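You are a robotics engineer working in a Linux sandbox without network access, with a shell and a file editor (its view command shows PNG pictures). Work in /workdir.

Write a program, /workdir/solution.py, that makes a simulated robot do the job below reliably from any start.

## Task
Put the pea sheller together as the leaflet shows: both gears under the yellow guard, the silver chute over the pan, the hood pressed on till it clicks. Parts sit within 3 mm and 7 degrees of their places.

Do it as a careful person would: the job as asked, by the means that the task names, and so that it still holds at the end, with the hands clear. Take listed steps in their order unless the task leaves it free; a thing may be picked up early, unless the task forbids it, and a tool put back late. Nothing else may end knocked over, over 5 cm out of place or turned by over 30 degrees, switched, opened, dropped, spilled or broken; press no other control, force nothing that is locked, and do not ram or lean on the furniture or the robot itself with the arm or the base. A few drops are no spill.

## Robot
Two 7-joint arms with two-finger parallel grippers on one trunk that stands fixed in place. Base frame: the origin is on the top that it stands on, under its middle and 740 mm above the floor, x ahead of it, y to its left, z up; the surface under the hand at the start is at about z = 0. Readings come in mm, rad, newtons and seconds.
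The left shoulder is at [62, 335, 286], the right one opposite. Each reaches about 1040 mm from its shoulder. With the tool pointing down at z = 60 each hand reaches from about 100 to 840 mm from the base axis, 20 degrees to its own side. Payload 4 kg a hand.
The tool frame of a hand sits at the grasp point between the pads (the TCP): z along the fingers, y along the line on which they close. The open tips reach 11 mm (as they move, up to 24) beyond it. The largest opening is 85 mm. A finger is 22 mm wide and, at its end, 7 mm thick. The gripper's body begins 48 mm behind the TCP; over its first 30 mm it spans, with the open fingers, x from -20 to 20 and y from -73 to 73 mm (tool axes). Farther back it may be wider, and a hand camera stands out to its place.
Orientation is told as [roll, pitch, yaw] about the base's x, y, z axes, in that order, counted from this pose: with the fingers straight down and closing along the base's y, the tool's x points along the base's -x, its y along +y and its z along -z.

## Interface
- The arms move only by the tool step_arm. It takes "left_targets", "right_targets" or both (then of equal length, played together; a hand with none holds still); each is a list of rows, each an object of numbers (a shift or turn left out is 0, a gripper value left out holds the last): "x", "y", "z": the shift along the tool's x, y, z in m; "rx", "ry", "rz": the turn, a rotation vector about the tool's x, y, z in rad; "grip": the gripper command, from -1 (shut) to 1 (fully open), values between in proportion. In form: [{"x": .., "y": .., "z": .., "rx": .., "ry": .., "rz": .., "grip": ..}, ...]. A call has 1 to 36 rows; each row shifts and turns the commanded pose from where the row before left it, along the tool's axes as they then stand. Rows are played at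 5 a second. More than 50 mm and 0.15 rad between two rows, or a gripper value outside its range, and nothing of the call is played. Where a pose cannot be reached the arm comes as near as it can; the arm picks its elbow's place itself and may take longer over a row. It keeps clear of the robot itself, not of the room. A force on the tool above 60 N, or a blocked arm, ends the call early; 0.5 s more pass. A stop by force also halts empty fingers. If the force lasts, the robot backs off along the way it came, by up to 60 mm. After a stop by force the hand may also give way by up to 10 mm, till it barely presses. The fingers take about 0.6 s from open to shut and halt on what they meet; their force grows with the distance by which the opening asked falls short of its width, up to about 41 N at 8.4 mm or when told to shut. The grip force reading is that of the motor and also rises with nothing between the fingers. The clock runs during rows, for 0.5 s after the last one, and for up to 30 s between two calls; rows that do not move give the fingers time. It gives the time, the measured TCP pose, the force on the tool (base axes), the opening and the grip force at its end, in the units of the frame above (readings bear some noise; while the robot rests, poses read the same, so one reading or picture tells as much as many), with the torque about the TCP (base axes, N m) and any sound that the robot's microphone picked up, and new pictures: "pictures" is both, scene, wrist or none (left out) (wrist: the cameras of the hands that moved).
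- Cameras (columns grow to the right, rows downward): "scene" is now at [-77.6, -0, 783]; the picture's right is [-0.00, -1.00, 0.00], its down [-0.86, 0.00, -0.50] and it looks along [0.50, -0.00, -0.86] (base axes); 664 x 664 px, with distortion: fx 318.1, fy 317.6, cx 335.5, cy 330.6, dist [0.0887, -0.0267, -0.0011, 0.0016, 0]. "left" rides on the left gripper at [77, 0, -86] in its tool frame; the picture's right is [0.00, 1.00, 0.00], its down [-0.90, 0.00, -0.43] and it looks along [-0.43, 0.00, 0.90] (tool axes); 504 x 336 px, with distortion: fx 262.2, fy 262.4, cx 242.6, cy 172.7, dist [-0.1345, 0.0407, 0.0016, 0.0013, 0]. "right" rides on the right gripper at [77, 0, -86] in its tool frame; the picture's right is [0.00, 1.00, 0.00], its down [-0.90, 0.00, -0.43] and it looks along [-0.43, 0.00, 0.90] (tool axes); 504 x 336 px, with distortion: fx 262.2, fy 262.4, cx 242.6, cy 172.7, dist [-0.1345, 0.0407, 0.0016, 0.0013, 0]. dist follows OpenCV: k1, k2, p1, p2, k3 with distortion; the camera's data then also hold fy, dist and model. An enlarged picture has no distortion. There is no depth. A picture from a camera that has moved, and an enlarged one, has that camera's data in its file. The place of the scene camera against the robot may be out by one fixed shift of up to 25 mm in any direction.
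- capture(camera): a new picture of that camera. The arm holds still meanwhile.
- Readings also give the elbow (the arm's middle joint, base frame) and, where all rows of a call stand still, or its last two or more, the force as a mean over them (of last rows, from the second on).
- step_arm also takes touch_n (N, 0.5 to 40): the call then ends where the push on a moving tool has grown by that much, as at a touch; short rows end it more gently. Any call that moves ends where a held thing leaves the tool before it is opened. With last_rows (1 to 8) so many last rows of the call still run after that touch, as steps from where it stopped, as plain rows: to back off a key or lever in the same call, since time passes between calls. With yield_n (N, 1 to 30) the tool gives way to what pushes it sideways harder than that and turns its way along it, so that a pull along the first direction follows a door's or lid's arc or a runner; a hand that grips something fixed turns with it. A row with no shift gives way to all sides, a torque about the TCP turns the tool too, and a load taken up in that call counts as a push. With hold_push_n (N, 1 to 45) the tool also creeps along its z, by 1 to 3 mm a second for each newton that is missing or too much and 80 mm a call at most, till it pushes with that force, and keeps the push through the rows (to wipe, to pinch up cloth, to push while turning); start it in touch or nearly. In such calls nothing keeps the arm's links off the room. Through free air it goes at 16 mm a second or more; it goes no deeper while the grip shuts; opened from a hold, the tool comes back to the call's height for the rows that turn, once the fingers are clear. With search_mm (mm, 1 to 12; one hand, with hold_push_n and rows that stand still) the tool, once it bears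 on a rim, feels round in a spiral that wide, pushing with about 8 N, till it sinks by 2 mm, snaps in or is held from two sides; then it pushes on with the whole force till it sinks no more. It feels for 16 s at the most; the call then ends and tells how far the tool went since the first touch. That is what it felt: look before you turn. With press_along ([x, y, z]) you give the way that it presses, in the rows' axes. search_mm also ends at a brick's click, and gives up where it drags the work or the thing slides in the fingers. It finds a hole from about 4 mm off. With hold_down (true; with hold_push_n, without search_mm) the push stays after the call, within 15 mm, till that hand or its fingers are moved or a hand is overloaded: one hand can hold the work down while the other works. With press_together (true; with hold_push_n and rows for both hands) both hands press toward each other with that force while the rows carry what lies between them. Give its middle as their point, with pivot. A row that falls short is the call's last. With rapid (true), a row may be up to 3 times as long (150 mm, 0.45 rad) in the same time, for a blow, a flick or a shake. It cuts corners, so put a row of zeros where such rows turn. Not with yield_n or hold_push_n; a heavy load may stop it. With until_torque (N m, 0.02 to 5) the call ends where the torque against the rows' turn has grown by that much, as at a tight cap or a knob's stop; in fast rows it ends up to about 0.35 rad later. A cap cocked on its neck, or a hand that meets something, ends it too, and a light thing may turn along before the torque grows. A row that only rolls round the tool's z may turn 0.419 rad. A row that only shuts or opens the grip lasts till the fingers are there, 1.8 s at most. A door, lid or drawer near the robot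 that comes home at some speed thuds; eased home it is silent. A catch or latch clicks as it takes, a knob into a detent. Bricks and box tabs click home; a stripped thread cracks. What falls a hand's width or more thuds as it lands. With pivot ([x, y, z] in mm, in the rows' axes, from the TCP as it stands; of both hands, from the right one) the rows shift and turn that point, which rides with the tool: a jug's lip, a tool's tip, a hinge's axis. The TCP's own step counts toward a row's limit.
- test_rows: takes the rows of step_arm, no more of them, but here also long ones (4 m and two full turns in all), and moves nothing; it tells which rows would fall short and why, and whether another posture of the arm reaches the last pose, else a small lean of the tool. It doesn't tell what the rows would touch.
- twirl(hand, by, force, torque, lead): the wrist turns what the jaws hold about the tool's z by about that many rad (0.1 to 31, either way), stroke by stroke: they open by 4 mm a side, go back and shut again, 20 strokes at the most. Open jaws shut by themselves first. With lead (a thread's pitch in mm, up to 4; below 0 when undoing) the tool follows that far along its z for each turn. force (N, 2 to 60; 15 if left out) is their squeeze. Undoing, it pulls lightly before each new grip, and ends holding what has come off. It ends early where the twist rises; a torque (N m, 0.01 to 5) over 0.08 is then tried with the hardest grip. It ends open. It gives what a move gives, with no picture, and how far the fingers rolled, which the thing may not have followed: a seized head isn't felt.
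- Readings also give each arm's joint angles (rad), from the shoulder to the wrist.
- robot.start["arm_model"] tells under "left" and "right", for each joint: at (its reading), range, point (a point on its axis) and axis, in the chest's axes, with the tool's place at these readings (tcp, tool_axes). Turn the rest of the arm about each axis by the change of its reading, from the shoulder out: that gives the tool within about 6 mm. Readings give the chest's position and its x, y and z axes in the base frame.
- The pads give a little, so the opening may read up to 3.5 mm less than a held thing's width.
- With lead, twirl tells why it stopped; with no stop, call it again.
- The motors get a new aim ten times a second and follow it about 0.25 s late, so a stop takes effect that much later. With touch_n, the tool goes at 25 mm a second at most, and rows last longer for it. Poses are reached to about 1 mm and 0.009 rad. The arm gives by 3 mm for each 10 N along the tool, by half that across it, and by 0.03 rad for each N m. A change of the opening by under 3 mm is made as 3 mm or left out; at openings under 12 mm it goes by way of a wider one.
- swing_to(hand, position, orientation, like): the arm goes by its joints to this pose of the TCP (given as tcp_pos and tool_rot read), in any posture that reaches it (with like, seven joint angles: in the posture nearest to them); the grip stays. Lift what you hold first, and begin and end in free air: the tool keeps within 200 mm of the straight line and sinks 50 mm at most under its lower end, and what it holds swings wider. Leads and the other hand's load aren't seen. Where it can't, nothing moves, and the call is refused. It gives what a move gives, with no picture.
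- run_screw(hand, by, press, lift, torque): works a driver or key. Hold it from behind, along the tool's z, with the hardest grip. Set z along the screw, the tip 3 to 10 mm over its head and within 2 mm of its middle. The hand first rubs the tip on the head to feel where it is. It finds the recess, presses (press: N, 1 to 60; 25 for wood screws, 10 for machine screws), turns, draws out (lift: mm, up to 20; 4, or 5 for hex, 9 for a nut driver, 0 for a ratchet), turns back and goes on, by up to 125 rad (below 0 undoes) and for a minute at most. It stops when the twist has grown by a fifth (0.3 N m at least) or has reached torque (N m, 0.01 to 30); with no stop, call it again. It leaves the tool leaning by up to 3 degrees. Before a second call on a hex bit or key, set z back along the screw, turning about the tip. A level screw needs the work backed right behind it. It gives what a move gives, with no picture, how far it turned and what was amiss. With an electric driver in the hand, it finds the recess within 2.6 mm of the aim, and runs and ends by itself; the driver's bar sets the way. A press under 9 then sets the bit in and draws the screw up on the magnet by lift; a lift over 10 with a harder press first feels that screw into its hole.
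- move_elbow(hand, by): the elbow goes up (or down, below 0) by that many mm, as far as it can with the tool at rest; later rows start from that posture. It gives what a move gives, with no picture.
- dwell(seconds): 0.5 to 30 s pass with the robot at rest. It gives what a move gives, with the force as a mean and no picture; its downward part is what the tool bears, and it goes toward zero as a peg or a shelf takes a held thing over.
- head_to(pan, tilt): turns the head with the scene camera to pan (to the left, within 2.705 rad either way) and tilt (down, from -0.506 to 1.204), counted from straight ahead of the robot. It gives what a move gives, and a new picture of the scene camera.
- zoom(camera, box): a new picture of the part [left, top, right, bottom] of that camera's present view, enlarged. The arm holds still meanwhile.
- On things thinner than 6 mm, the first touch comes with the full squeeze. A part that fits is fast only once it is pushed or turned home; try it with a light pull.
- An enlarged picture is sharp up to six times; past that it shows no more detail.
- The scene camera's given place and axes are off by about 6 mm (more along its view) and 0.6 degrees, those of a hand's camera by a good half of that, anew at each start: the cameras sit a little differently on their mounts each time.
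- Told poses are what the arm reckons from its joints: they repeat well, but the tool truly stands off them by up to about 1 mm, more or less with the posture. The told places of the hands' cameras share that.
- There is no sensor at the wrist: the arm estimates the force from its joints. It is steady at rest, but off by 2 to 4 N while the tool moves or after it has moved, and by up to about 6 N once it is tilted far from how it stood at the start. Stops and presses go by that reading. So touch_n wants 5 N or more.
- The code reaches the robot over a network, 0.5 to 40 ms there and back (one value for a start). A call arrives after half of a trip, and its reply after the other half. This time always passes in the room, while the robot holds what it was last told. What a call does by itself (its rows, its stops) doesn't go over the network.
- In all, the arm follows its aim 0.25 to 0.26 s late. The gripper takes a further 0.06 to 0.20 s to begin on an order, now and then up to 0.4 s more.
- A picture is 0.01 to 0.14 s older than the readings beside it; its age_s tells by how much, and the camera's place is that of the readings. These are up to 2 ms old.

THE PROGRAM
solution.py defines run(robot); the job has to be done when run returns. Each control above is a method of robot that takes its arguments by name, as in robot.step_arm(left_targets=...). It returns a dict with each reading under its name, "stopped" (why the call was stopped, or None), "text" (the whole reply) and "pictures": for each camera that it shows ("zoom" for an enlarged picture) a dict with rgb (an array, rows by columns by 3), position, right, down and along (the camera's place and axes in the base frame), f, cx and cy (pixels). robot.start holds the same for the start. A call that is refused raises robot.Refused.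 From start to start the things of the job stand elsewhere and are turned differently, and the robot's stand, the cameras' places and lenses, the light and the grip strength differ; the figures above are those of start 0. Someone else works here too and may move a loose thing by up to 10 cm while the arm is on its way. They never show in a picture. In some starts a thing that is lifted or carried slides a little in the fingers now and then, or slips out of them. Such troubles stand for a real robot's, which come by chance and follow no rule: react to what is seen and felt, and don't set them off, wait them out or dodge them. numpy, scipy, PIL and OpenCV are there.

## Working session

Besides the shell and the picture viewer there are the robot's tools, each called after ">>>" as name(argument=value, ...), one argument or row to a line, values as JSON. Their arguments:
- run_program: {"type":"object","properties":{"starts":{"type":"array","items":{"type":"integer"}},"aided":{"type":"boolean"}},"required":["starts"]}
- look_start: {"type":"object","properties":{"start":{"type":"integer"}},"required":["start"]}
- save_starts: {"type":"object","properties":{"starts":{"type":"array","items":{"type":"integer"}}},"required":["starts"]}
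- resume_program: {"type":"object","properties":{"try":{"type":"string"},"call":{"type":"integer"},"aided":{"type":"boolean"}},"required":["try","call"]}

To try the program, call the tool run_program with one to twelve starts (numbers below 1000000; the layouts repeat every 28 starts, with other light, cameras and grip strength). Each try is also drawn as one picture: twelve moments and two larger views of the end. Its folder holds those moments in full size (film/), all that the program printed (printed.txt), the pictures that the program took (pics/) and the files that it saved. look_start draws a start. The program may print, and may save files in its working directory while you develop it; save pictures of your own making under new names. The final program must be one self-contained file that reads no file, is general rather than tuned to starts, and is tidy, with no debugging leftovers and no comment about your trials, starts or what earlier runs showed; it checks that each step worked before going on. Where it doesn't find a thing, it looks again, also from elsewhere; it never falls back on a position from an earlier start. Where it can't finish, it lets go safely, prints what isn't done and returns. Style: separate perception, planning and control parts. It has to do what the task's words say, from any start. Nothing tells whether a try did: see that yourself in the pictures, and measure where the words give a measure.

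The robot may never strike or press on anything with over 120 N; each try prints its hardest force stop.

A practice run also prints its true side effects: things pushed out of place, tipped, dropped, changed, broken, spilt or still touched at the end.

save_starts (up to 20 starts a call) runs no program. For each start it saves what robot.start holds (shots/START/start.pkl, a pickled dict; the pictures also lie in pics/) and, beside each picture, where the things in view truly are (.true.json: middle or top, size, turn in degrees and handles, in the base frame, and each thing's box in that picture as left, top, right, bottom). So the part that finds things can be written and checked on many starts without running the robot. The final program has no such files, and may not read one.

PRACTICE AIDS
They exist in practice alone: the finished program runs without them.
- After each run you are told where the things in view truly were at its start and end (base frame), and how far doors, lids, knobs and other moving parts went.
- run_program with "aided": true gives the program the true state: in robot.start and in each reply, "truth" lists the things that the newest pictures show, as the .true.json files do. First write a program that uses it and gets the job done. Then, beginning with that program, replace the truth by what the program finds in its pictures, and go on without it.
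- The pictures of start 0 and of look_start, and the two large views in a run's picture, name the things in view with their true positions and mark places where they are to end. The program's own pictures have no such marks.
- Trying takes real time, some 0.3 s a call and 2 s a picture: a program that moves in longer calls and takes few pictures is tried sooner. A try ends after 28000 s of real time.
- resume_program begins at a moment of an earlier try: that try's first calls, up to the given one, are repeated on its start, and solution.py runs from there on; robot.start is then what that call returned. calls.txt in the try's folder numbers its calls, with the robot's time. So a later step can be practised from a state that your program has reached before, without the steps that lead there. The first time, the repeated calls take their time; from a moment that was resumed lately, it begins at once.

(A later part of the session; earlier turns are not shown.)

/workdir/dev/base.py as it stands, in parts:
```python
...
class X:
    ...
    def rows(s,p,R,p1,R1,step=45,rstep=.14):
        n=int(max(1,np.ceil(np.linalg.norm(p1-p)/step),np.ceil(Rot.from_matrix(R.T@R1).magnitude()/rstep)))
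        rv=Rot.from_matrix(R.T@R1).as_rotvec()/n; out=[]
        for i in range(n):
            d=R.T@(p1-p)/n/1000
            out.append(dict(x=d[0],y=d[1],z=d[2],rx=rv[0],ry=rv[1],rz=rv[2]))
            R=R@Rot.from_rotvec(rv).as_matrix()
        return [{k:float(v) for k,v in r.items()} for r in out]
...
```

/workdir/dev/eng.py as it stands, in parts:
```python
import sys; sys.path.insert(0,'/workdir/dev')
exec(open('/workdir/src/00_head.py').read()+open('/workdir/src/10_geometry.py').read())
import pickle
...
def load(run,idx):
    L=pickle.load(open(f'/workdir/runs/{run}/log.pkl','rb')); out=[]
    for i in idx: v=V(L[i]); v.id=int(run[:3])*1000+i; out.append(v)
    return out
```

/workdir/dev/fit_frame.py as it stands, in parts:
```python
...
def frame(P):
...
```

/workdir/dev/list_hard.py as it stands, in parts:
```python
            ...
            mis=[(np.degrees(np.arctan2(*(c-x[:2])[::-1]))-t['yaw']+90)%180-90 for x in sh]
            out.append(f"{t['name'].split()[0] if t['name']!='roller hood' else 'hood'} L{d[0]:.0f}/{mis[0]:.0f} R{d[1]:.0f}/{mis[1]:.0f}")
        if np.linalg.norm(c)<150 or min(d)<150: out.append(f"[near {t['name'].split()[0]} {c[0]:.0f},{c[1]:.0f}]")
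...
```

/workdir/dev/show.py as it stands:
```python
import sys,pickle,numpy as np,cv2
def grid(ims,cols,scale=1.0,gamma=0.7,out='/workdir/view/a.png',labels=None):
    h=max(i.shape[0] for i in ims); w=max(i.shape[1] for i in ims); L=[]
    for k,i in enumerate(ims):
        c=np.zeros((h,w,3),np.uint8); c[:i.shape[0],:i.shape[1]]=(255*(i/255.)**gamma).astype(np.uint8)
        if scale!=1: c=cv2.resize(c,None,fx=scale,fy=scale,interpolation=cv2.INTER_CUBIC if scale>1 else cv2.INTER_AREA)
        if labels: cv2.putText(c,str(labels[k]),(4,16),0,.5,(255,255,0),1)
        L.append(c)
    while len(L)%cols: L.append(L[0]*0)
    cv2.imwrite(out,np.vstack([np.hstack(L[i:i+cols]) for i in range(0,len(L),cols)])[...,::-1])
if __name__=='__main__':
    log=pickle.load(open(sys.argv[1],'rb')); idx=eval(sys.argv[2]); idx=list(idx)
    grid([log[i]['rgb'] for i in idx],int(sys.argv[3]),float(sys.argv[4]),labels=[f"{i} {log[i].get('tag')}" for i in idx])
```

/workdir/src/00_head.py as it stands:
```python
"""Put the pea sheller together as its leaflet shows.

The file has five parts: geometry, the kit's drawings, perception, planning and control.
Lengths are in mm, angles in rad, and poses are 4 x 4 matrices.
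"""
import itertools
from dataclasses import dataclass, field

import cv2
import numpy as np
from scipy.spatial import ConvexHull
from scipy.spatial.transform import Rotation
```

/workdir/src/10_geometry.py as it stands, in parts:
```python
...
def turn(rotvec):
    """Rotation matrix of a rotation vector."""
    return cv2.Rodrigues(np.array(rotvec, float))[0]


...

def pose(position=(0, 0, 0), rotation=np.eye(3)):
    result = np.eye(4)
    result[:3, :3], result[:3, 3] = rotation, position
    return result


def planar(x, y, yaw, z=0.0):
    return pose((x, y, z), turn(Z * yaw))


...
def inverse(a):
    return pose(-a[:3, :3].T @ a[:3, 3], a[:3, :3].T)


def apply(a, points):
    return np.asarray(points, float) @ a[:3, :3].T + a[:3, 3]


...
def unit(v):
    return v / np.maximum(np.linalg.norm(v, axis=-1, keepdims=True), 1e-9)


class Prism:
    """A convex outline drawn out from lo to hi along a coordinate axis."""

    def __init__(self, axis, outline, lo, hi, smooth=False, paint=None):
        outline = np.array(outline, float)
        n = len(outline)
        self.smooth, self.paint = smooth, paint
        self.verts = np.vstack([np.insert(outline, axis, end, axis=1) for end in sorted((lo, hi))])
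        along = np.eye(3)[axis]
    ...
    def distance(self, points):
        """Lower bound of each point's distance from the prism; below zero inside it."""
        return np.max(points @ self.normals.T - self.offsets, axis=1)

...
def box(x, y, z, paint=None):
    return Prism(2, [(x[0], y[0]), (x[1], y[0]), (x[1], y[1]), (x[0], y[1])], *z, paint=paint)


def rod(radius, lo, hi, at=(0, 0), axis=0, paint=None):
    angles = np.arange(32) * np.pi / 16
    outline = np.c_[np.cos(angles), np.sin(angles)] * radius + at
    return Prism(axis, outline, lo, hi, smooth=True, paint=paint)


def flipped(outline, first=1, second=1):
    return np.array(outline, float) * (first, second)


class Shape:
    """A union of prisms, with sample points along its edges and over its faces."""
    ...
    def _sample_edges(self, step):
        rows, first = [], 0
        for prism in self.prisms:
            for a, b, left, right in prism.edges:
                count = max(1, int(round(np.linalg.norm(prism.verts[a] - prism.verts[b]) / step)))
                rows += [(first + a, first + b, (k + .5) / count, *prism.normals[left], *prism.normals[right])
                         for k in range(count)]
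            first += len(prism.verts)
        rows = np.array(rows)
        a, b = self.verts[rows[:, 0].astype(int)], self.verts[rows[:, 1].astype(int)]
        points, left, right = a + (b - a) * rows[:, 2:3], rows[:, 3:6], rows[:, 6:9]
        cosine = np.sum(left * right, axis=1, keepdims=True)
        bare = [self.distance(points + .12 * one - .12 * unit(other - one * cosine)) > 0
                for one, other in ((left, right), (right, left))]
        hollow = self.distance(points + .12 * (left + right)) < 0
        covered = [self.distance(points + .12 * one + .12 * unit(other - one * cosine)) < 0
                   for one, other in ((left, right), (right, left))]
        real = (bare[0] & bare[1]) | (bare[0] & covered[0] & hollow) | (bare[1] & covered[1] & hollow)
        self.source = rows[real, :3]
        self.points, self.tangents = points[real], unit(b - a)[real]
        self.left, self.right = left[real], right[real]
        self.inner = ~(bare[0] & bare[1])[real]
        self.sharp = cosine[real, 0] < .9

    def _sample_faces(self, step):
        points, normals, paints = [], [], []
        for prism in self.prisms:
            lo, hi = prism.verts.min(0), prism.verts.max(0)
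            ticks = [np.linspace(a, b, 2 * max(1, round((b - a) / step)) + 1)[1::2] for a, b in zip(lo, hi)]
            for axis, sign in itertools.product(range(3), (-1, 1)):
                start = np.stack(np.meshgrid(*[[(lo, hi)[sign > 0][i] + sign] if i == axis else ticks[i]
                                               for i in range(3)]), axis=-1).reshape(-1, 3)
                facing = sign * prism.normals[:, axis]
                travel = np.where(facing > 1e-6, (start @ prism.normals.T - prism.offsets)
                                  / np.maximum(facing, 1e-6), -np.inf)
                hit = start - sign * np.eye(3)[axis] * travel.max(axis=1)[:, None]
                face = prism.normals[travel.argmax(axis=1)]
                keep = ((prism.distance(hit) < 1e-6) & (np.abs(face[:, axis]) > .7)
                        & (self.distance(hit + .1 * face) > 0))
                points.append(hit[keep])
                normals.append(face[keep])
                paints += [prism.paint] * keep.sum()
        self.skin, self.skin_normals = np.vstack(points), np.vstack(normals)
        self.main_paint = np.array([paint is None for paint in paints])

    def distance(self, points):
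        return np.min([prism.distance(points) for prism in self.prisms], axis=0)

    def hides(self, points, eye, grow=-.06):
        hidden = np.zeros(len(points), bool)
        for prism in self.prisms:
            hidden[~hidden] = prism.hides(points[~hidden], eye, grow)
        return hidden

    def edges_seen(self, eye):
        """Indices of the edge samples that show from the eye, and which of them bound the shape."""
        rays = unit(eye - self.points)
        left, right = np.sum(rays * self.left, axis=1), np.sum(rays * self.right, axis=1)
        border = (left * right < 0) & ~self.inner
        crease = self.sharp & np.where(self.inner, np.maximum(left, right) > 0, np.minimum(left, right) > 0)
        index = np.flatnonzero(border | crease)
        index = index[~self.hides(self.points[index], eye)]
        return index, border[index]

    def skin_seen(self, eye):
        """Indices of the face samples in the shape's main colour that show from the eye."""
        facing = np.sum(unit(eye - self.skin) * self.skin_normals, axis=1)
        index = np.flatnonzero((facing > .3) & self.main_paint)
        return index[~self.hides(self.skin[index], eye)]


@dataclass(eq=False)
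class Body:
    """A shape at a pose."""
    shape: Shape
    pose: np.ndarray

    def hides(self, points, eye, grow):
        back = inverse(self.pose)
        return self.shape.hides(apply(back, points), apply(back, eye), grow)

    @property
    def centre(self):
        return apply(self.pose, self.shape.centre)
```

View /workdir/view/a.png

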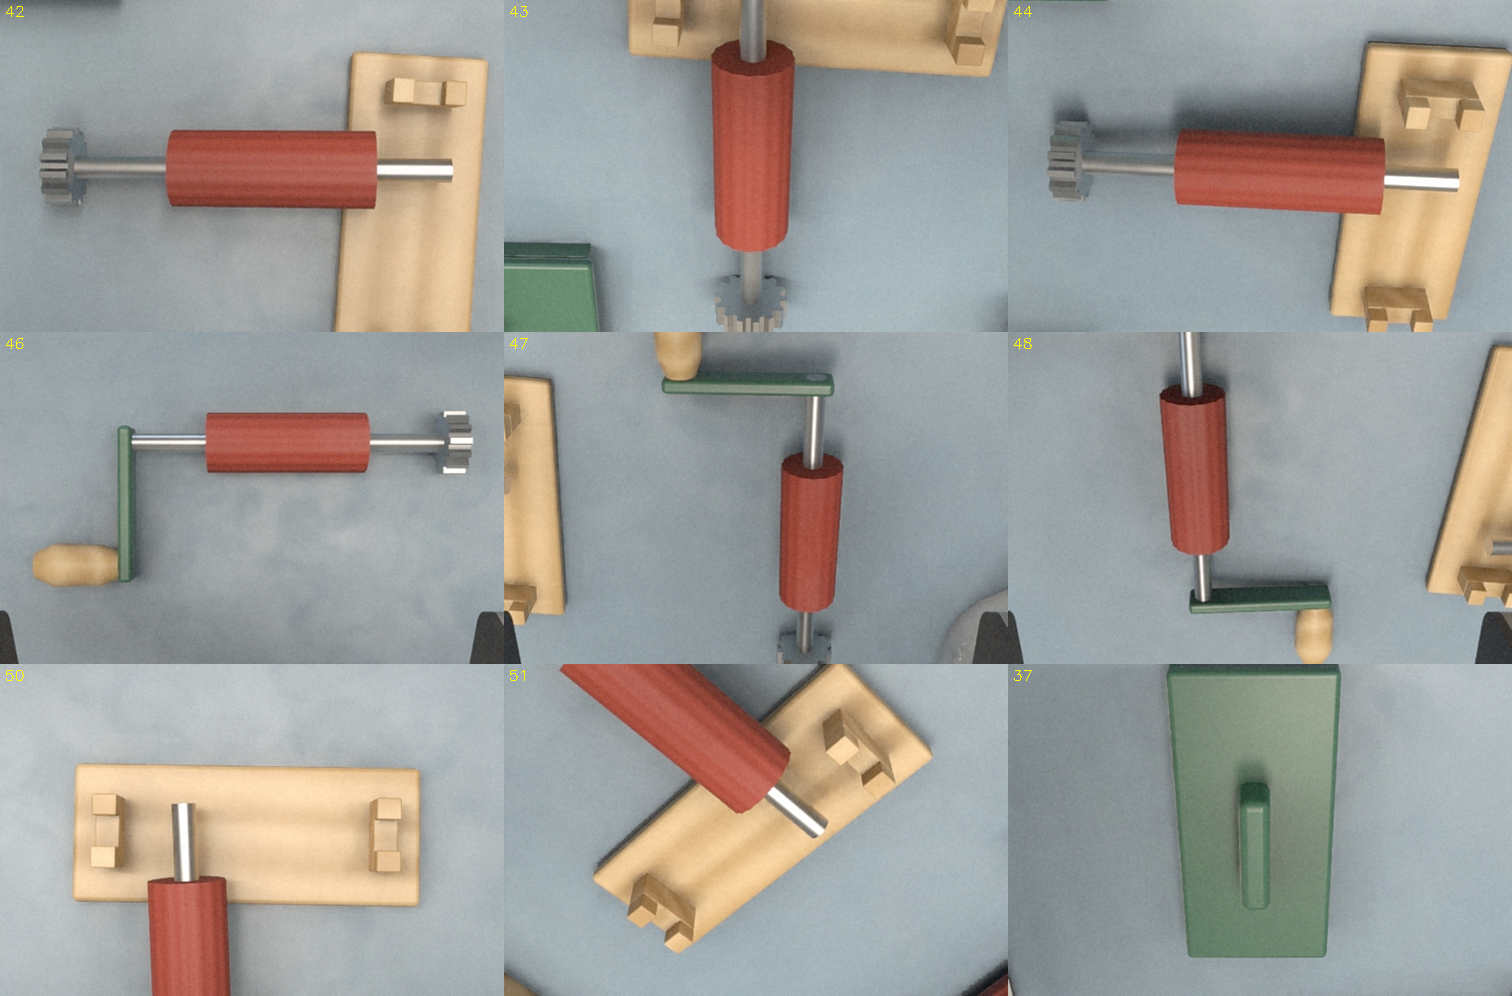

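```bash
cd /workdir && cat > src/20_kit.py <<'E'


# =============================================================================================
# The kit: drawings of the parts and of the hand, and the leaflet's steps
# =============================================================================================
# The frame's x runs from the gears to the crank and its y away from the pan; its origin is on
# the table between the cheeks. Each part is drawn as it sits in the frame.

SIDES = (-1, 1)
BOARD_TOP = 17.8
POST_TOP = 147.0
HALF_TURN = planar(0, 0, np.pi)


def rim(x, y, z, wall, chamfer, paint=None):
    """Four walls round the floor x by y, chamfered inside at the top."""
    def section(at, side):
        return [(at, z[0]), (at + side * wall, z[0]), (at + side * wall, z[1]),
                (at + side * chamfer, z[1]), (at, z[1] - 1.2 * chamfer)]
    return ([Prism(1, section(at, side), y[0] - wall, y[1] + wall, paint=paint) for at, side in zip(x, SIDES)]
            + [Prism(0, section(at, side), x[0] - wall, x[1] + wall, paint=paint) for at, side in zip(y, SIDES)])


def draw_frame():
    prisms = [box((-114, 114), (-124.2, 73.8), (0, 17.3)),
              *rim((-29.3, 29.3), (-112.6, -23.9), (17.3, 24), 3.75, 1.1),
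              box((-88.8, -52), (-27, 27), (63.7, 72), 'green'),
              *rim((-84, -59.3), (-21.4, 21.4), (72, 80), 2.95, 1.25, 'green')]
    post = [(11.1, 85.6), (21.9, 85.6), (21.9, 146.7), (13.5, 146.7), (11.1, 142.6)]
    pocket = [(29.1, 85.6), (37, 85.6), (37, 105.6), (31, 105.6), (29.1, 102.7)]
    stop = [(52, 79.4), (55.9, 79.4), (55.9, 101.5), (52.6, 101.5), (52, 100)]
    for s in SIDES:
        prisms.append(Prism(0, [(-46, 17.3), (46, 17.3), (37, 85.6), (-37, 85.6)], s * 40.1, s * 52, paint='green'))
        for t in SIDES:
            prisms += [Prism(0, flipped(post, t), s * 40.1, s * 52, paint='green'),
                       Prism(0, flipped(pocket, t), s * 40.1, s * 52, paint='green'),
                       Prism(1, flipped(stop, s), t * 21.9, t * 35.9, paint='green')]
    return Shape(prisms, 2.5)


def draw_block(height, groove_above, groove_below):
    cheek = [(9.54, 0), (10.64, 1.26), (10.64, height - 1.26), (9.54, height)]
    cheek += [(5.98, height), (4.45, height - 1.63)] if groove_above else [(4.45, height)]
    cheek += [(4.45, 1.63), (5.98, 0)] if groove_below else [(4.45, 0)]
    flange = [(6.48, 1.93), (7.7, 0), (9.44, 0), (9.44, height), (7.7, height), (6.48, height - 1.93)]
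    return Shape([box((-9.44, 9.44), (-4.45, 4.45), (4.46 * groove_below, height - 4.46 * groove_above))]
                 + [Prism(0, flipped(cheek, s), -9.44, 9.44) for s in SIDES]
                 + [Prism(1, flipped(flange, t), s * 9.54, s * 14.33) for s in SIDES for t in SIDES], 1)


def draw_chute(bar, floor, wall):
    return Shape([box((-51.4, 51.4), bar, (0, 17.6)), Prism(0, floor, -25.1, 25.1)]
                 + [Prism(0, wall, s * 25.1, s * 28) for s in SIDES], 2)


def draw_roller(crank):
    prisms = [rod(13, -34, 34), rod(12, -76.3, -66.9, paint='steel'),
              rod(4, -66.9, 67.5 if crank else 59.2, paint='steel')]
    if crank:
        prisms += [box((67.5, 72.3), (-6, 6), (-60, 6.4), 'green'), rod(8.8, 73, 106, (0, -53.4), paint='wood')]
    return Shape(prisms, 2)


def draw_pan():
    return Shape([box((-28.5, 28.5), (-43.6, 43.6), (0, 1.6))]
                 + [box((s * 26.85, s * 28.5), (-43.6, 43.6), (1.6, 33.9)) for s in SIDES]
                 + [box((-26.85, 26.85), (s * 41.95, s * 43.6), (1.6, 33.9)) for s in SIDES], 2)


def draw_guard():
    return Shape([box((-11.85, 11.85), (-20.85, 20.85), (72, 74.7)), box((-11.85, -9.15), (-20.85, 20.85), (0, 72))]
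                 + [box((-9.15, 11.85), (s * 18.15, s * 20.85), (0, 72)) for s in SIDES], 1.5)


def draw_hood():
    skirt = [(23.55, 0), (25.7, 0), (25.7, 11), (22.2, 11), (22.2, 3)]
    tab = [(36, 1), (38.2, 1), (39.56, 4), (39.56, 11), (36, 11)]
    return Shape([box((-58.2, 58.2), (-25.8, 25.8), (11, 15.7)), box((-20, 20), (-5.05, 5.05), (15.7, 30.7))]
                 + [Prism(0, flipped(skirt, s), -57.2, 57.2) for s in SIDES]
                 + [Prism(1, flipped(tab, s), t * 15.2, t * 21.5) for s in SIDES for t in SIDES], 2)


def draw_rest():
    return Shape([box((-60, 60), (-24, 24), (0, 8))] + [box((s * 42, s * 50), (-12, 12), (8, 27)) for s in SIDES], 2.5)


def draw_leaflet():
    return Shape([Prism(0, [(-96.5, 0), (37.5, 265), (39, 264), (-95, 0)], -210, 210),
                  Prism(0, [(-93, 0), (-20, 145), (96.5, 0)], -150, 150, paint='card')], 8)


@dataclass(eq=False)
class Pinch:
    """A way to hold a part between the pads."""
    point: tuple            # the middle between the pads
    axis: np.ndarray        # the line on which they close
    width: float
    depth: float            # how far the tips reach below the point
    skews: tuple = (0,)     # turns against the part that the closing jaws undo
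    cost: float = 0.0


@dataclass(eq=False)
class Kind:
    name: str
    shape: Shape
    paint: str
    count: int = 1
    pinches: tuple = ()
    twins: tuple = (np.eye(4),)     # turns that leave it looking the same
    downs: tuple = ()               # the directions in its own axes that can point down, the usual one first
    squeeze: float = 9.0            # how much narrower than the part the jaws are set

    def __post_init__(self):
        self.downs = self.downs or self._stable_downs()

    def _stable_downs(self):
        hull, middle = ConvexHull(self.shape.verts), self.shape.skin.mean(0)
        downs = [-Z]
        for *normal, offset in hull.equations:
            normal = np.array(normal)
            if any(normal @ twin[:3, :3] @ down > .99 for down in downs for twin in self.twins):
                continue
            flat = rotation_between(normal, Z)[:2]
            foot = ConvexHull(self.shape.verts[np.abs(self.shape.verts @ normal + offset) < .2] @ flat.T)
            if np.max(foot.equations @ np.r_[flat @ middle, 1]) < -2:
                downs.append(normal)
        return tuple(downs)

    def resting(self, down, x, y, yaw, floor=0.0):
        """Its pose when it lies that side down with its middle over x, y."""
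        rotation = turn(Z * yaw) @ rotation_between(down, -Z)
        middle = rotation @ self.shape.middle
        return pose((x - middle[0], y - middle[1], floor + np.max(self.shape.verts @ down)), rotation)

    def down_of(self, at):
        """The nearest of its resting directions to a pose, and the twin of the pose that lies so."""
        return max(((down, at @ twin) for down in self.downs for twin in self.twins),
                   key=lambda pair: -pair[1][2, :3] @ pair[0])


def block_kind(name, paint, height, groove_above, groove_below, depth):
    middle = (0, 0, height / 2)
    twins = [np.eye(4), HALF_TURN]
    if groove_above and groove_below:
        twins += [twin @ pose((0, 0, height), turn(X * np.pi)) for twin in twins]
    pinches = (Pinch(middle, X, 18.9, depth), Pinch(middle, X, 18.9, 7, cost=.3), Pinch(middle, Y, 28.7, 7, cost=1.5))
    return Kind(name, draw_block(height, groove_above, groove_below), paint, 2, pinches, tuple(twins))


SKEWS = (0, -.2, .2, -.4, .4)
QUARTER_ROLLS = tuple(pose(rotation=turn(X * k * np.pi / 2)) for k in range(4))

FRAME = Kind('frame', draw_frame(), 'wood', downs=(-Z,))
LEAFLET = Kind('leaflet', draw_leaflet(), 'white', downs=(-Z,))
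REST = Kind('roller rest', draw_rest(), 'wood', twins=(np.eye(4), HALF_TURN), downs=(-Z,))
PAN = Kind('pea pan', draw_pan(), 'white', 1, (Pinch((0, 0, 22), X, 57, 8),), (np.eye(4), HALF_TURN), squeeze=5)
BRONZE = block_kind('bronze bearing', 'bronze', 14, True, False, 3.8)
NYLON = block_kind('nylon bearing', 'white', 27, True, True, -1.5)
PRESSURE = block_kind('pressure block', 'black', 19.9, False, True, .5)
CRANK = Kind('crank roller', draw_roller(True), 'red', 1,
             (Pinch((0, 0, 0), Z, 26, 8, SKEWS[:3]),), downs=(unit(-Y - .075 * Z), unit(Y - .075 * Z)))
PLAIN = Kind('plain roller', draw_roller(False), 'red', 1,
             (Pinch((-8, 0, 0), Y, 26, 8, SKEWS), Pinch((-20, 0, 0), Y, 26, 8, cost=.5),
              Pinch((10, 0, 0), Y, 26, 8, cost=.5)), QUARTER_ROLLS, downs=(-Z,))
HULL = Kind('hull chute', draw_chute((-31.45, -25.6), [(-31.45, 20.4), (-31.45, 17.6), (31.5, 0), (31.5, 3.2)],
                                     [(-25.4, 0), (-25.4, 35.5), (31.5, 14.4), (31.5, 0)]),
            'red', 1, (Pinch((0, 0, 14), X, 56, 7),))
FEED = Kind('feed chute', draw_chute((25.25, 31.2), [(31.2, 20.7), (31.2, 17.6), (-31.5, 28.8), (-31.5, 31.7)],
                                     [(25.2, 0), (25.2, 35.7), (-31.5, 45.6), (-31.5, 30.8), (-16.7, 0)]),
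            'silver', 1, (Pinch((0, 0, 23), X, 56, 7),))
GUARD = Kind('gear guard', draw_guard(), 'yellow', 1,
             (Pinch((0, 0, 58), Y, 41.7, 7), Pinch((0, 0, 64), X, 23.7, 9, cost=2)), squeeze=6)
HOOD = Kind('hood', draw_hood(), 'green', 1,
            (Pinch((0, 0, 23), Y, 10.1, 4.8, SKEWS), Pinch((0, 0, 23), X, 40, 4.8, cost=1.5),
             Pinch((0, 0, 8), Y, 51.5, 5, cost=2.5)), (np.eye(4), HALF_TURN), squeeze=12)
PARTS = (HOOD, CRANK, HULL, FEED, PAN, PLAIN, GUARD, NYLON, PRESSURE, BRONZE)


@dataclass(eq=False)
class Step:
    """One part to set into the frame, straight down."""
    kind: Kind
    seat: tuple             # where its origin ends, in the frame's axes
    mouth: float            # the height of its origin when it is just clear of all that it passes
    drop: float = 0.0       # how far above its seat it is let go, where the fingers can't follow it down
    turns: tuple = ()       # the ways round that it may sit, if they aren't its twins

    def __post_init__(self):
        self.turns = self.turns or self.kind.twins


STEPS = (
    Step(PAN, (0, -68.3, BOARD_TOP), 26),
    *(Step(BRONZE, (46 * s, 0, 86), POST_TOP) for s in SIDES),
    Step(CRANK, (0, 0, 99.5), POST_TOP + 4, turns=QUARTER_ROLLS[1::2]),
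    *(Step(NYLON, (46 * s, 0, 100), POST_TOP) for s in SIDES),
    Step(PLAIN, (0, 0, 126.5), POST_TOP + 4),
    *(Step(PRESSURE, (46 * s, 0, 127), POST_TOP, drop=5) for s in SIDES),
    Step(HULL, (0, 54, 86), POST_TOP),
    Step(FEED, (0, -53.8, 86), POST_TOP),
    Step(GUARD, (-71.7, 0, 72), 140),
    Step(HOOD, (0, 0, 136), POST_TOP),
)


def tip_reach(width):
    """How far the fingertips reach past the TCP at an opening."""
    return min(24.0, np.sqrt(57.15 ** 2 - (width / 2 - 4.9) ** 2) - 32.04) if width > 10 else 24.0


@functools.cache
def draw_hand(width):
    """The gripper with its camera, in the tool's axes, at an opening in whole mm."""
    tip, half = tip_reach(width), width / 2
    knuckle = 61 + width / 7
    prisms = [box((-20, 20), (-24, 24), (-60, -48)), box((-30, 30), (-42, 42), (-85, -60)),
              rod(46, -185, -85, axis=2), box((-57, -37), (-16, 16), (-122, -85)),
              box((40, 100), (-15, 15), (-120, -82)), box((35, 82), (-45, 45), (-178, -130))]
    finger = [(half, tip), (half + 6.5, tip), (half + 13, tip - 8), (half + 14, tip - 37), (half, tip - 37)]
    links = [(half + 3, tip - 37), (half + 24, tip - 37), (half + 30, tip - 45), (knuckle, -62), (knuckle, -76),
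             (20, -76), (8, -55)]
    for s in SIDES:
        corners = flipped(links, s)
        prisms += [Prism(0, flipped(finger, s), -11, 11), Prism(0, corners[ConvexHull(corners).vertices], -20, 20)]
    return Shape(prisms, 5)


HEAD_POST = Shape([rod(52, 0, 45, axis=2), box((-38, 38), (-30, 30), (45, 92)), box((-95, 78), (-26, 26), (90, 114)),
                   Prism(1, [(-20, 112), (18, 112), (-100, 740), (-140, 740)], -18, 18),
                   box((-150, -45), (-50, 50), (730, 850))], 12)
E
python - <<'E'
import re
s=open('/workdir/src/10_geometry.py').read()
s=s.replace('''def pose(position''','''def rotation_between(a, b):
    """The least rotation that takes the unit vector a to b."""
    axis = np.cross(a, b)
    if np.linalg.norm(axis) < 1e-6:
        axis = np.cross(a, Y if abs(a[1]) < .9 else Z)
    return turn(unit(axis) * np.arccos(np.clip(a @ b, -1, 1)))


def pose(position''',1)
s=s.replace('''        self.main_paint = np.array([paint is None for paint in paints])
''','''        self.main_paint = np.array([paint is None for paint in paints])
        painted = self.skin[self.main_paint]
        self.middle = (painted.min(0) + painted.max(0)) / 2
''')
open('/workdir/src/10_geometry.py','w').write(s)
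s=open('/workdir/src/00_head.py').read().replace('import itertools','import functools\nimport itertools')
open('/workdir/src/00_head.py','w').write(s)
E
cat > dev/lib.py <<'E'
import sys,glob,pickle,json,time; sys.path.insert(0,'/workdir/dev')
import os
src=''.join(open(f).read() for f in sorted(glob.glob('/workdir/src/*.py')))
open('/tmp/all_src.py','w').write(src)
exec(compile(src,'/tmp/all_src.py','exec'))
from show import grid
np.set_printoptions(precision=2,suppress=True,linewidth=200)
E
cd dev && time python -c "
from lib import *
for k in (FRAME,LEAFLET,REST)+PARTS: print(k.name,len(k.shape.points),len(k.shape.skin),np.round(k.downs,2).tolist())
t=time.time(); h=draw_hand(40); print(time.time()-t,len(h.points),len(h.skin),[tip_reach(w) for w in (0,10,11,20,30,56,85)])
st=pickle.load(open('../shots/0/start.pkl','rb')); print(np.array(st['arm_model']['left']['point']),np.array(st['arm_model']['left']['axis']),np.array(st['arm_model']['right']['point'])[:2])
"
```

```text
frame 3318 6303 [[-0.0, -0.0, -1.0]]
leaflet 608 1568 [[-0.0, -0.0, -1.0]]
roller rest 448 724 [[-0.0, -0.0, -1.0]]
hood 1048 1353 [[-0.0, -0.0, -1.0], [0.0, -1.0, 0.0], [0.0, -0.59, 0.81], [-1.0, 0.0, -0.09], [0.0, 0.0, 1.0]]
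crank roller 3236 776 [[-0.0, -1.0, -0.07], [0.0, 1.0, -0.07]]
hull chute 741 1105 [[-0.0, -0.0, -1.0], [0.0, 0.35, 0.94], [0.0, 1.0, -0.0], [-0.93, 0.38, -0.0], [0.0, -1.0, -0.0], [0.93, 0.38, -0.0]]
feed chute 808 1270 [[-0.0, -0.0, -1.0], [-0.85, -0.47, -0.23], [0.85, -0.47, -0.23], [0.0, 0.17, 0.99], [-0.0, -0.89, -0.46], [0.0, 0.93, 0.37]]
pea pan 698 1910 [[-0.0, -0.0, -1.0], [0.0, -1.0, -0.0], [-1.0, 0.0, 0.0], [-0.0, -0.0, 1.0]]
plain roller 2368 536 [[-0.0, -0.0, -1.0]]
gear guard 672 1660 [[-0.0, -0.0, -1.0], [-0.0, -1.0, -0.0], [1.0, -0.0, -0.0], [-1.0, -0.0, 0.0], [-0.0, 1.0, 0.0], [0.0, 0.0, 1.0]]
nylon bearing 800 912 [[-0.0, -0.0, -1.0], [-0.0, 1.0, -0.0], [1.0, -0.0, 0.0]]
pressure block 614 702 [[-0.0, -0.0, -1.0], [-0.0, 1.0, -0.0], [-0.0, 0.0, 1.0], [1.0, -0.0, 0.0]]
bronze bearing 566 540 [[-0.0, -0.0, -1.0], [0.0, 1.0, 0.0], [-1.0, 0.0, 0.0], [-0.0, -0.0, 1.0]]
0.03317117691040039 1346 970 [24.0, 24.0, 24.0, 24.0, 24.0, np.float64(20.233439718465057), np.float64(10.999081077550898)]
[[  60.   330.  -128.3]
 [  62.5  334.8    0. ]
 [  99.3  322.8  206.9]
 [ 129.1  300.3  414.1]
 [ 284.1  161.   420.1]
 [ 364.8   92.5  423. ]
 [ 364.7   92.5  255.5]] [[ 0.    0.   -1.  ]
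 [ 0.46  0.89  0.  ]
 [ 0.16 -0.08  0.98]
 [ 0.65  0.76 -0.04]
 [ 0.76 -0.65  0.03]
 [ 0.65  0.76  0.  ]
 [-0.    0.   -1.  ]] [[  60.  -330.  -128.3]
 [  64.8 -327.7    0. ]]
real	0m1.258s
user	0m1.080s
sys	0m0.185s
```

```bash
cd /workdir && python - <<'E'
s=open('src/10_geometry.py').read()
a=s.index('    def hides(self, points, eye, grow=-.06):'); 
s=s[:a]+'''    def hides(self, points, eye, grow=-.06):
        hidden = np.zeros(len(points), bool)
        for prism in self.prisms:
            hidden[~hidden] = prism.hides(points[~hidden], eye, grow)
        return hidden

    def edges_seen(self, eye, most):
        """Indices of up to so many edge samples that show from the eye, and which of them bound the shape."""
        rays = eye - self.points
        left, right = np.sum(rays * self.left, axis=1), np.sum(rays * self.right, axis=1)
        border = (left * right < 0) & ~self.inner
        crease = self.sharp & np.where(self.inner, np.maximum(left, right) > 0, np.minimum(left, right) > 0)
        index = thinned(np.flatnonzero(border | crease), most)
        index = index[~self.hides(self.points[index], eye)]
        return index, border[index]

    def skin_seen(self, eye, most):
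        """Up to so many points in the shape's main colour that show from the eye."""
        facing = np.sum(unit(eye - self.skin) * self.skin_normals, axis=1)
        points = thinned(self.skin[(facing > .3) & self.main_paint], most)
        return points[~self.hides(points, eye)]

    def halo(self, eye, border, width):
        """Points that show that far outside the shape, beside these bounding edge samples."""
        rays = unit(self.points[border] - eye)
        outward = unit(np.cross(rays, self.tangents[border]))
        outward *= np.sign(np.sum(outward * (self.left + self.right)[border], axis=1))[:, None]
        points = self.points[border] + outward * width
        return points[~self.hides(points + rays * 3 * self.radius, eye, width / 2)]


@dataclass(eq=False)
class Body:
    """A shape at a pose."""
    shape: Shape
    pose: np.ndarray

    @property
    def centre(self):
        return apply(self.pose, self.shape.centre)

    def hides(self, points, eye, grow):
        back = inverse(self.pose)
        return self.shape.hides(apply(back, points), apply(back, eye), grow)

    def clearance(self, points, radii=0.0):
        """The least distance of these points, or balls, from the body."""
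        local = apply(inverse(self.pose), points)
        rough = np.max(np.maximum(self.shape.lo - local, local - self.shape.hi), axis=1) - radii
        close = rough < 30
        if not close.any():
            return 30.0
        return np.min(self.shape.distance(local[close]) - np.broadcast_to(radii, len(points))[close])
'''
s=s.replace('''class Prism:''','''def thinned(items, most):
    """Up to so many of the items, evenly spread."""
    return items if len(items) <= most else items[np.linspace(0, len(items) - 1, most).astype(int)]


class Prism:''',1)
s=s.replace("        self.source = rows[real, :3]\n","")
open('src/10_geometry.py','w').write(s)
E
cat > src/30_perception.py <<'E'


# =============================================================================================
# Perception: finding the drawings in pictures
# =============================================================================================

def ramp(value, zero, one):
    return np.clip((value - zero) / (one - zero), 0, 1)


class View:
    """A picture without distortion, and the camera that took it."""

    def __init__(self, rgb, f, middle, camera, hiders=(), table=None):
        self.rgb, self.f, self.middle, self.camera = rgb, f, np.array(middle, float), camera
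        self.hiders = list(hiders)
        self.table = table

    @property
    def eye(self):
        return self.camera[:3, 3]

    def pixels(self, points):
        local = apply(inverse(self.camera), points)
        return local[..., :2] / np.maximum(local[..., 2:], 1) * self.f + self.middle

    def point_at(self, pixel, on, normal=Z):
        """Where a pixel's ray meets the plane through the point 'on'."""
        ray = self.camera[:3, :3] @ np.r_[(pixel - self.middle) / self.f, 1]
        return self.eye + ray * ((on - self.eye) @ normal) / (ray @ normal)

    def grain(self, point):
        """Millimetres per pixel at a point."""
        return apply(inverse(self.camera), point)[2] / self.f

    def crop(self, point, radius, grain):
        """The view round a point, resampled to that many millimetres per pixel."""
        scale, half = self.grain(point) / grain, int(radius / grain)
        shift = half - self.pixels(point) * scale
        source = cv2.GaussianBlur(self.rgb, (0, 0), .45 / scale) if scale < .7 else self.rgb
        rgb = cv2.warpAffine(source, np.c_[np.eye(2) * scale, shift], (2 * half + 1,) * 2,
                             borderMode=cv2.BORDER_REPLICATE)
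        return View(rgb, self.f * scale, self.middle * scale + shift, self.camera, self.hiders, self.table)

    def shows(self, points, hiders):
        """Which points lie in the picture with nothing before them."""
        pixels = self.pixels(points)
        shown = np.all((pixels > 2) & (pixels < np.array(self.rgb.shape[1::-1]) - 3), axis=1)
        for body in hiders:
            shown[shown] = ~body.hides(points[shown], self.eye, .4)
        return shown

    def hiders_of(self, point, radius):
        """Those of the known bodies that may stand between the camera and a ball."""
        def in_the_way(body):
            sight = point - self.eye
            nearest = self.eye + sight * np.clip((body.centre - self.eye) @ sight / (sight @ sight), 0, 1)
            return np.linalg.norm(body.centre - nearest) < body.shape.radius + radius
        return [body for body in self.hiders if in_the_way(body)]

    @functools.cached_property
    def tones(self):
        return cv2.GaussianBlur((255 * (self.rgb / 255) ** .7).astype(np.float32), (0, 0), .8)

    @functools.cached_property
    def strokes(self):
        """For eight directions, how surely an edge that faces that way runs through or near each pixel."""
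        right, down = (cv2.Sobel(self.tones, cv2.CV_32F, *order) / 8 for order in ((1, 0), (0, 1)))
        maps = []
        for angle in np.arange(8) * np.pi / 8:
            c, s = np.float32(np.cos(angle)), np.float32(np.sin(angle))
            across, along = np.linalg.norm(c * right + s * down, axis=2), np.linalg.norm(c * down - s * right, axis=2)
            line = np.zeros((3, 3), np.uint8)
            line[1 + round(s), 1 + round(c)] = line[1 - round(s), 1 - round(c)] = 1
            ridge = ramp(across - along, 1, 6) * (across >= cv2.dilate(across, line))
            maps.append(np.maximum.reduce([weight * cv2.dilate(ridge, np.ones((size, size), np.uint8))
                                           for size, weight in ((1, 1), (3, .75), (5, .25))]))
        return np.array(maps)
E
cat > dev/colours.py <<'E'
from lib import *
def cam(p): return pose(p['position'],Rotation.from_matrix(np.c_[p['right'],p['down'],p['along']]).as_matrix())
def mosaic(tiles):
    f=max(t['f'] for t in tiles); cs=[(np.array([[0,0],t['rgb'].shape[1::-1]])-[t['cx'],t['cy']])*f/t['f'] for t in tiles]
    lo,hi=np.min(cs,(0,1)),np.max(cs,(0,1)); rgb=np.zeros((*(hi-lo).astype(int)[::-1],3),np.uint8)
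    for t in tiles:
        s=f/t['f']; cv2.warpAffine(t['rgb'],np.c_[np.eye(2)*s,-lo-s*np.array([t['cx'],t['cy']])],rgb.shape[1::-1],rgb,cv2.INTER_CUBIC,cv2.BORDER_TRANSPARENT)
    return View(rgb,f,-lo,cam(tiles[0]))
if __name__=='__main__':
    ims=[]
    for f in sorted(glob.glob('/workdir/runs/008*/log.pkl'))[:12]:
        d=pickle.load(open(f,'rb')); v=mosaic(d['pics'][1:]); print(f[-20:],v.rgb.shape,v.f); ims.append(v.rgb)
    grid([ims[i] for i in (1,2,5,6,8,11)],3,.45,gamma=1)
E
cd dev && python colours.py
```

```text
/008_start29/log.pkl (1318, 1314, 3) 882.0
/008_start32/log.pkl (1318, 1315, 3) 896.1
/008_start35/log.pkl (1317, 1312, 3) 877.7
/008_start37/log.pkl (1323, 1313, 3) 866.6
/008_start40/log.pkl (1317, 1315, 3) 897.3
/008_start44/log.pkl (1321, 1312, 3) 858.6
/008_start48/log.pkl (1320, 1328, 3) 951.6
/008_start49/log.pkl (1325, 1318, 3) 845.2
/008_start51/log.pkl (1316, 1328, 3) 869.5
/008_start52/log.pkl (1318, 1328, 3) 862.6
/008_start58/log.pkl (1320, 1317, 3) 894.8
/008_start66/log.pkl (1318, 1324, 3) 869.0
```

View /workdir/view/a.png

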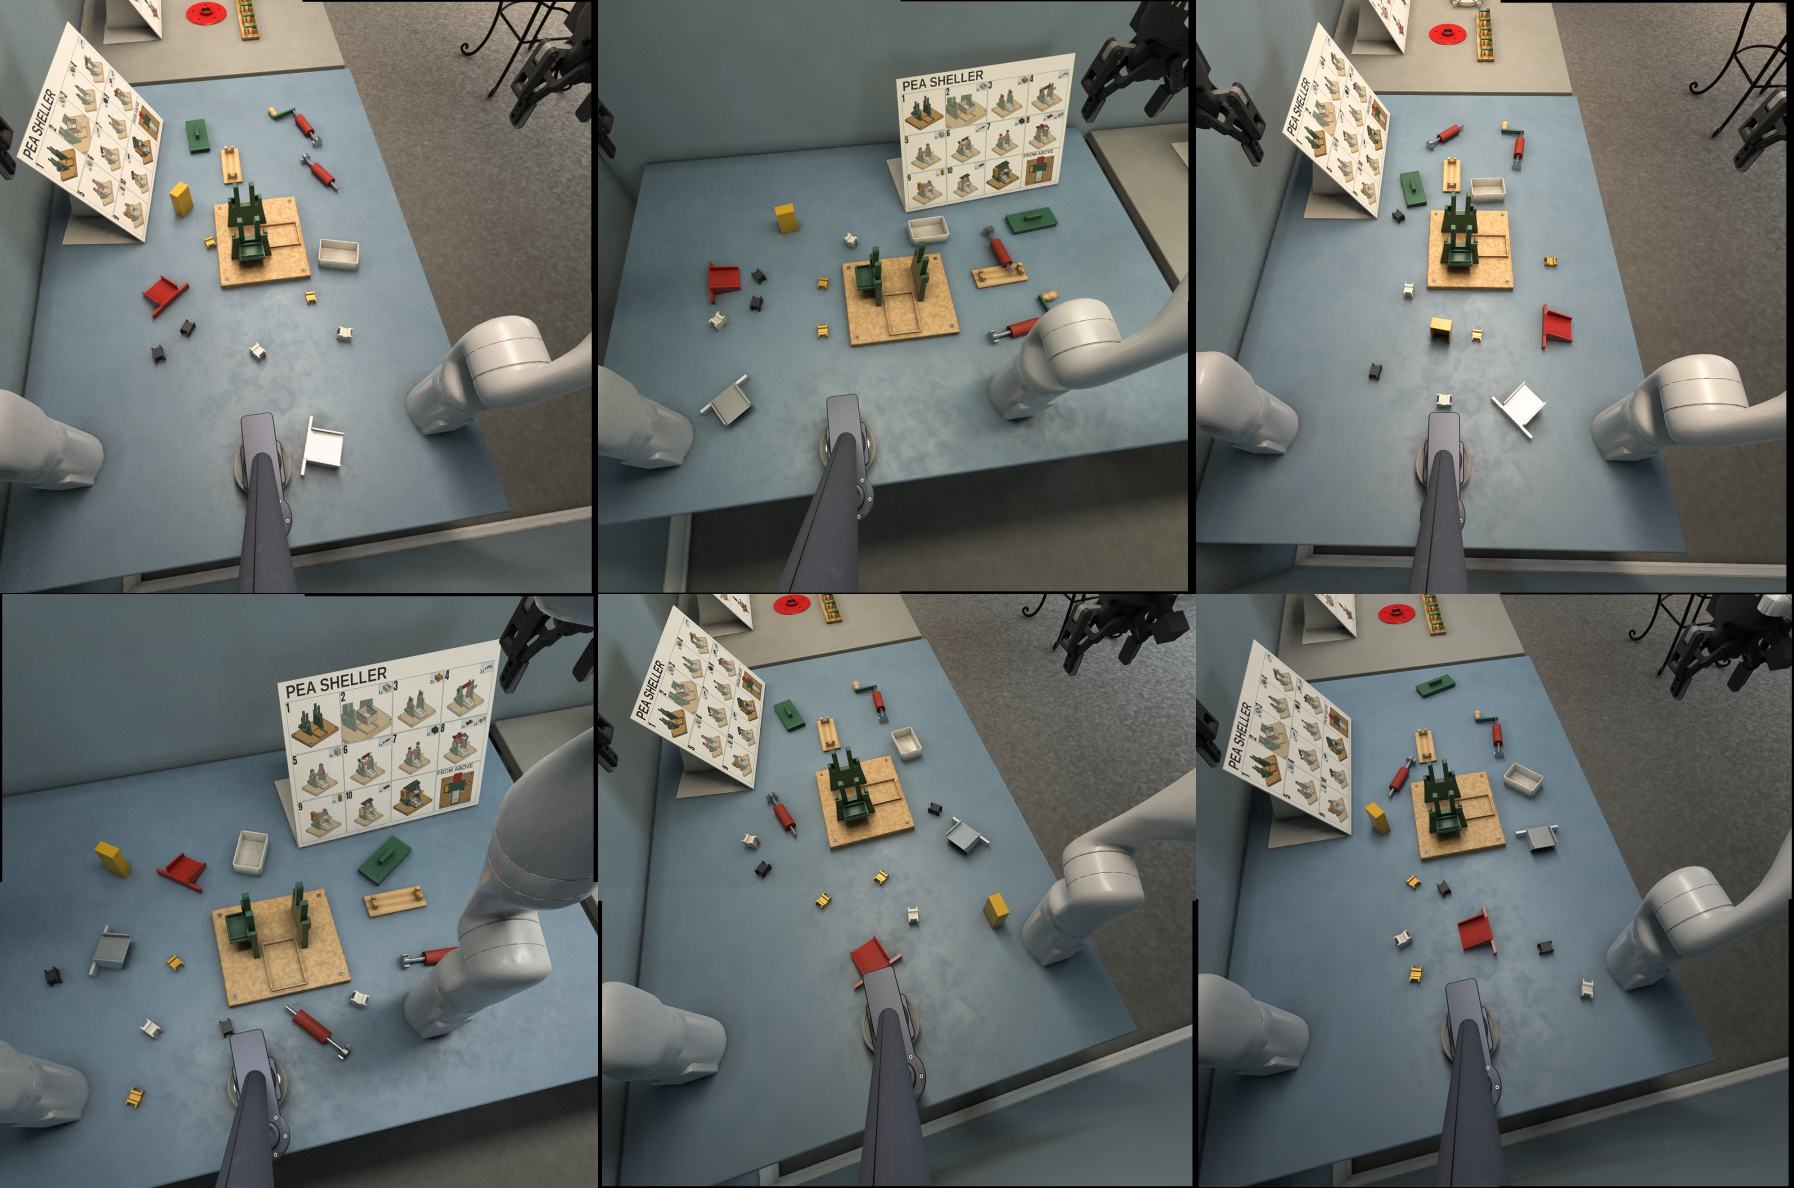

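```bash
cd /workdir/dev && cat > colours2.py <<'E'
from lib import *
from colours import mosaic
from numpy.lib.stride_tricks import sliding_window_view as swv
KN={k.name:k for k in PARTS+(REST,LEAFLET)}; KN['roller hood']=HOOD
def truth_pose(t):
    k=KN[t['name']]; T=planar(*t['centre'][:2],np.radians(t['yaw']))
    if k is CRANK: return T@pose((-16,-25,12.5),turn(X*np.radians(87)))
    if k is PLAIN: return T@pose((8.5,0,t['centre'][2]))
    return T
if __name__=='__main__':
  rows={}; errs=[]
  for f in sorted(glob.glob('/workdir/runs/008*/log.pkl')):
    d=pickle.load(open(f,'rb')); v=mosaic(d['pics'][1:])
    g=np.array([[x,y,0.] for x in range(150,700,15) for y in range(-250,250,15)]); uv=v.pixels(g).astype(int); tab=np.median(v.rgb[uv[:,1],uv[:,0]],0)
    rows.setdefault('table',[]).append(tab); E=[]
    for t in d['truth']:
        k=KN[t['name']]; T=truth_pose(t); sh=k.shape; c=apply(T,sh.centre); gr=max(.8,sh.radius/50); r=int(30/gr)
        cv=v.crop(c,sh.radius*1.15+36+4*gr,gr); eye=apply(inverse(T),v.eye); idx,b=sh.edges_seen(eye,400)
        uv=cv.pixels(apply(T,sh.points[idx])); tg=cv.pixels(apply(T,sh.points[idx]+sh.tangents[idx]))-uv
        o=np.round(np.arctan2(tg[:,0],-tg[:,1])/np.pi*8).astype(int)%8; W=swv(cv.strokes,(2*r+1,)*2,(1,2)); u=np.clip(np.round(uv).astype(int)-r,0,W.shape[1]-1)
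        sc=W[o,u[:,1],u[:,0]].mean(0); j,i=np.unravel_index(sc.argmax(),sc.shape); s=np.array([i-r,j-r])
        p=np.round(cv.pixels(apply(T,sh.skin_seen(eye,300)))+s).astype(int); col=cv.rgb[p[:,1],p[:,0]].astype(float)
        rows.setdefault(k.name,[]).append((col,tab,sc.max())); E.append(cv.point_at(cv.pixels(c)+s,c)-c)
    print(f[-20:-8],tab,np.median(E,0),np.std(E,0))
  pickle.dump(rows,open('colours.pkl','wb'))
  for n,R in rows.items():
    if n=='table': continue
    f=lambda c:np.c_[np.log((c[:,0]+4)/(c[:,1]+4)),np.log((c[:,2]+4)/(c[:,1]+4)),np.log(c.mean(1)+4)]
    a=np.vstack([f(c) for c,t,s in R]); b=np.vstack([f(c)-f(t[None]) for c,t,s in R])
    print(f'{n:15s} edge',np.percentile([s for c,t,s in R],[0,50,100]),'abs',*[np.percentile(a[:,i],[5,50,95]) for i in range(2)],'rel',*[np.percentile(b[:,i],[5,50,95]) for i in range(3)])
E
python colours2.py
```

```text
/008_start29 [139. 155. 164.] [-7.3 15.5  0. ] [3.96 3.08 0.  ]
/008_start32 [154. 162. 159.] [-9.44  2.06  0.  ] [0.82 0.53 0.  ]
/008_start35 [110. 125. 121.] [16.29 21.35  0.  ] [4.57 1.5  0.  ]
/008_start37 [151.5 156.  146. ] [-19.56  23.67   0.  ] [2.97 3.13 0.  ]
/008_start40 [139. 152. 153.] [-7.51 -2.53  0.  ] [4.03 2.67 0.  ]
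/008_start44 [155. 163. 159.] [-5.81  2.    0.  ] [0.82 0.67 0.  ]
/008_start48 [ 97. 113. 117.] [-21.43  18.68   0.  ] [4.63 1.37 0.  ]
/008_start49 [139. 145. 141.] [19.58  1.63  0.  ] [2.86 1.1  0.  ]
/008_start51 [122. 133. 130.] [ -2.42 -12.22   0.  ] [4.72 1.87 0.  ]
/008_start52 [104. 110. 106.] [-5.68 -2.96  0.  ] [8.12 2.75 0.  ]
/008_start58 [122. 134. 131.] [ -7.08 -10.98   0.  ] [3.12 4.27 0.  ]
/008_start66 [113. 127. 130.] [3.96 1.88 0.  ] [3.92 2.3  0.  ]
pea pan         edge [0.7  0.75 0.8 ] abs [-0.09  0.05  0.12] [-0.2  -0.12  0.  ] rel [-0.    0.14  0.18] [-0.17 -0.12  0.01] [-0.64  0.04  0.42]
bronze bearing  edge [0.72 0.79 0.87] abs [0.04 0.22 0.42] [-1.46 -0.68 -0.26] rel [0.11 0.3  0.5 ] [-1.45 -0.67 -0.25] [-1.07 -0.48  0.37]
nylon bearing   edge [0.66 0.75 0.82] abs [-0.09  0.02  0.09] [-0.19 -0.11 -0.01] rel [0.   0.1  0.17] [-0.16 -0.09 -0.02] [-0.79 -0.25  0.5 ]
pressure block  edge [0.72 0.77 0.84] abs [-0.18 -0.01  0.1 ] [-0.11 -0.01  0.12] rel [-0.1   0.07  0.15] [-0.07 -0.01  0.11] [-2.13 -1.17 -0.47]
crank roller    edge [0.43 0.76 0.8 ] abs [0.   0.88 1.02] [-0.3 -0.2  0. ] rel [0.14 0.96 1.09] [-0.27 -0.19  0.02] [-1.54 -0.43 -0.14]
plain roller    edge [0.6  0.76 0.8 ] abs [0.03 0.87 1.05] [-0.38 -0.21 -0.01] rel [0.1  0.95 1.13] [-0.36 -0.2  -0.01] [-1.57 -0.56 -0.27]
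feed chute      edge [0.68 0.76 0.82] abs [-0.12  0.    0.06] [-0.1  -0.02  0.02] rel [-0.05  0.08  0.13] [-0.07 -0.02  0.05] [-0.64  0.39  0.5 ]
hull chute      edge [0.69 0.8  0.83] abs [0.44 1.05 1.84] [-0.33 -0.16  0.03] rel [0.52 1.13 1.93] [-0.31 -0.15  0.04] [-1.45 -0.53 -0.3 ]
gear guard      edge [0.75 0.85 0.9 ] abs [0.09 0.22 0.3 ] [-1.25 -0.82 -0.38] rel [0.16 0.3  0.39] [-1.25 -0.8  -0.39] [-1.01 -0.46  0.26]
hood            edge [0.7  0.74 0.82] abs [-0.57 -0.38 -0.23] [-0.37 -0.29 -0.09] rel [-0.49 -0.3  -0.16] [-0.34 -0.28 -0.08] [-1.4  -0.49 -0.33]
leaflet         edge [0.69 0.79 0.85] abs [-0.02  0.04  0.18] [-0.28 -0.1  -0.05] rel [0.1  0.16 0.3 ] [-0.27 -0.1  -0.07] [-0.28  0.3   0.56]
roller rest     edge [0.79 0.8  0.83] abs [-0.03  0.2   0.33] [-0.59 -0.37 -0.05] rel [0.09 0.32 0.45] [-0.58 -0.38 -0.05] [-0.78  0.16  0.35]
```

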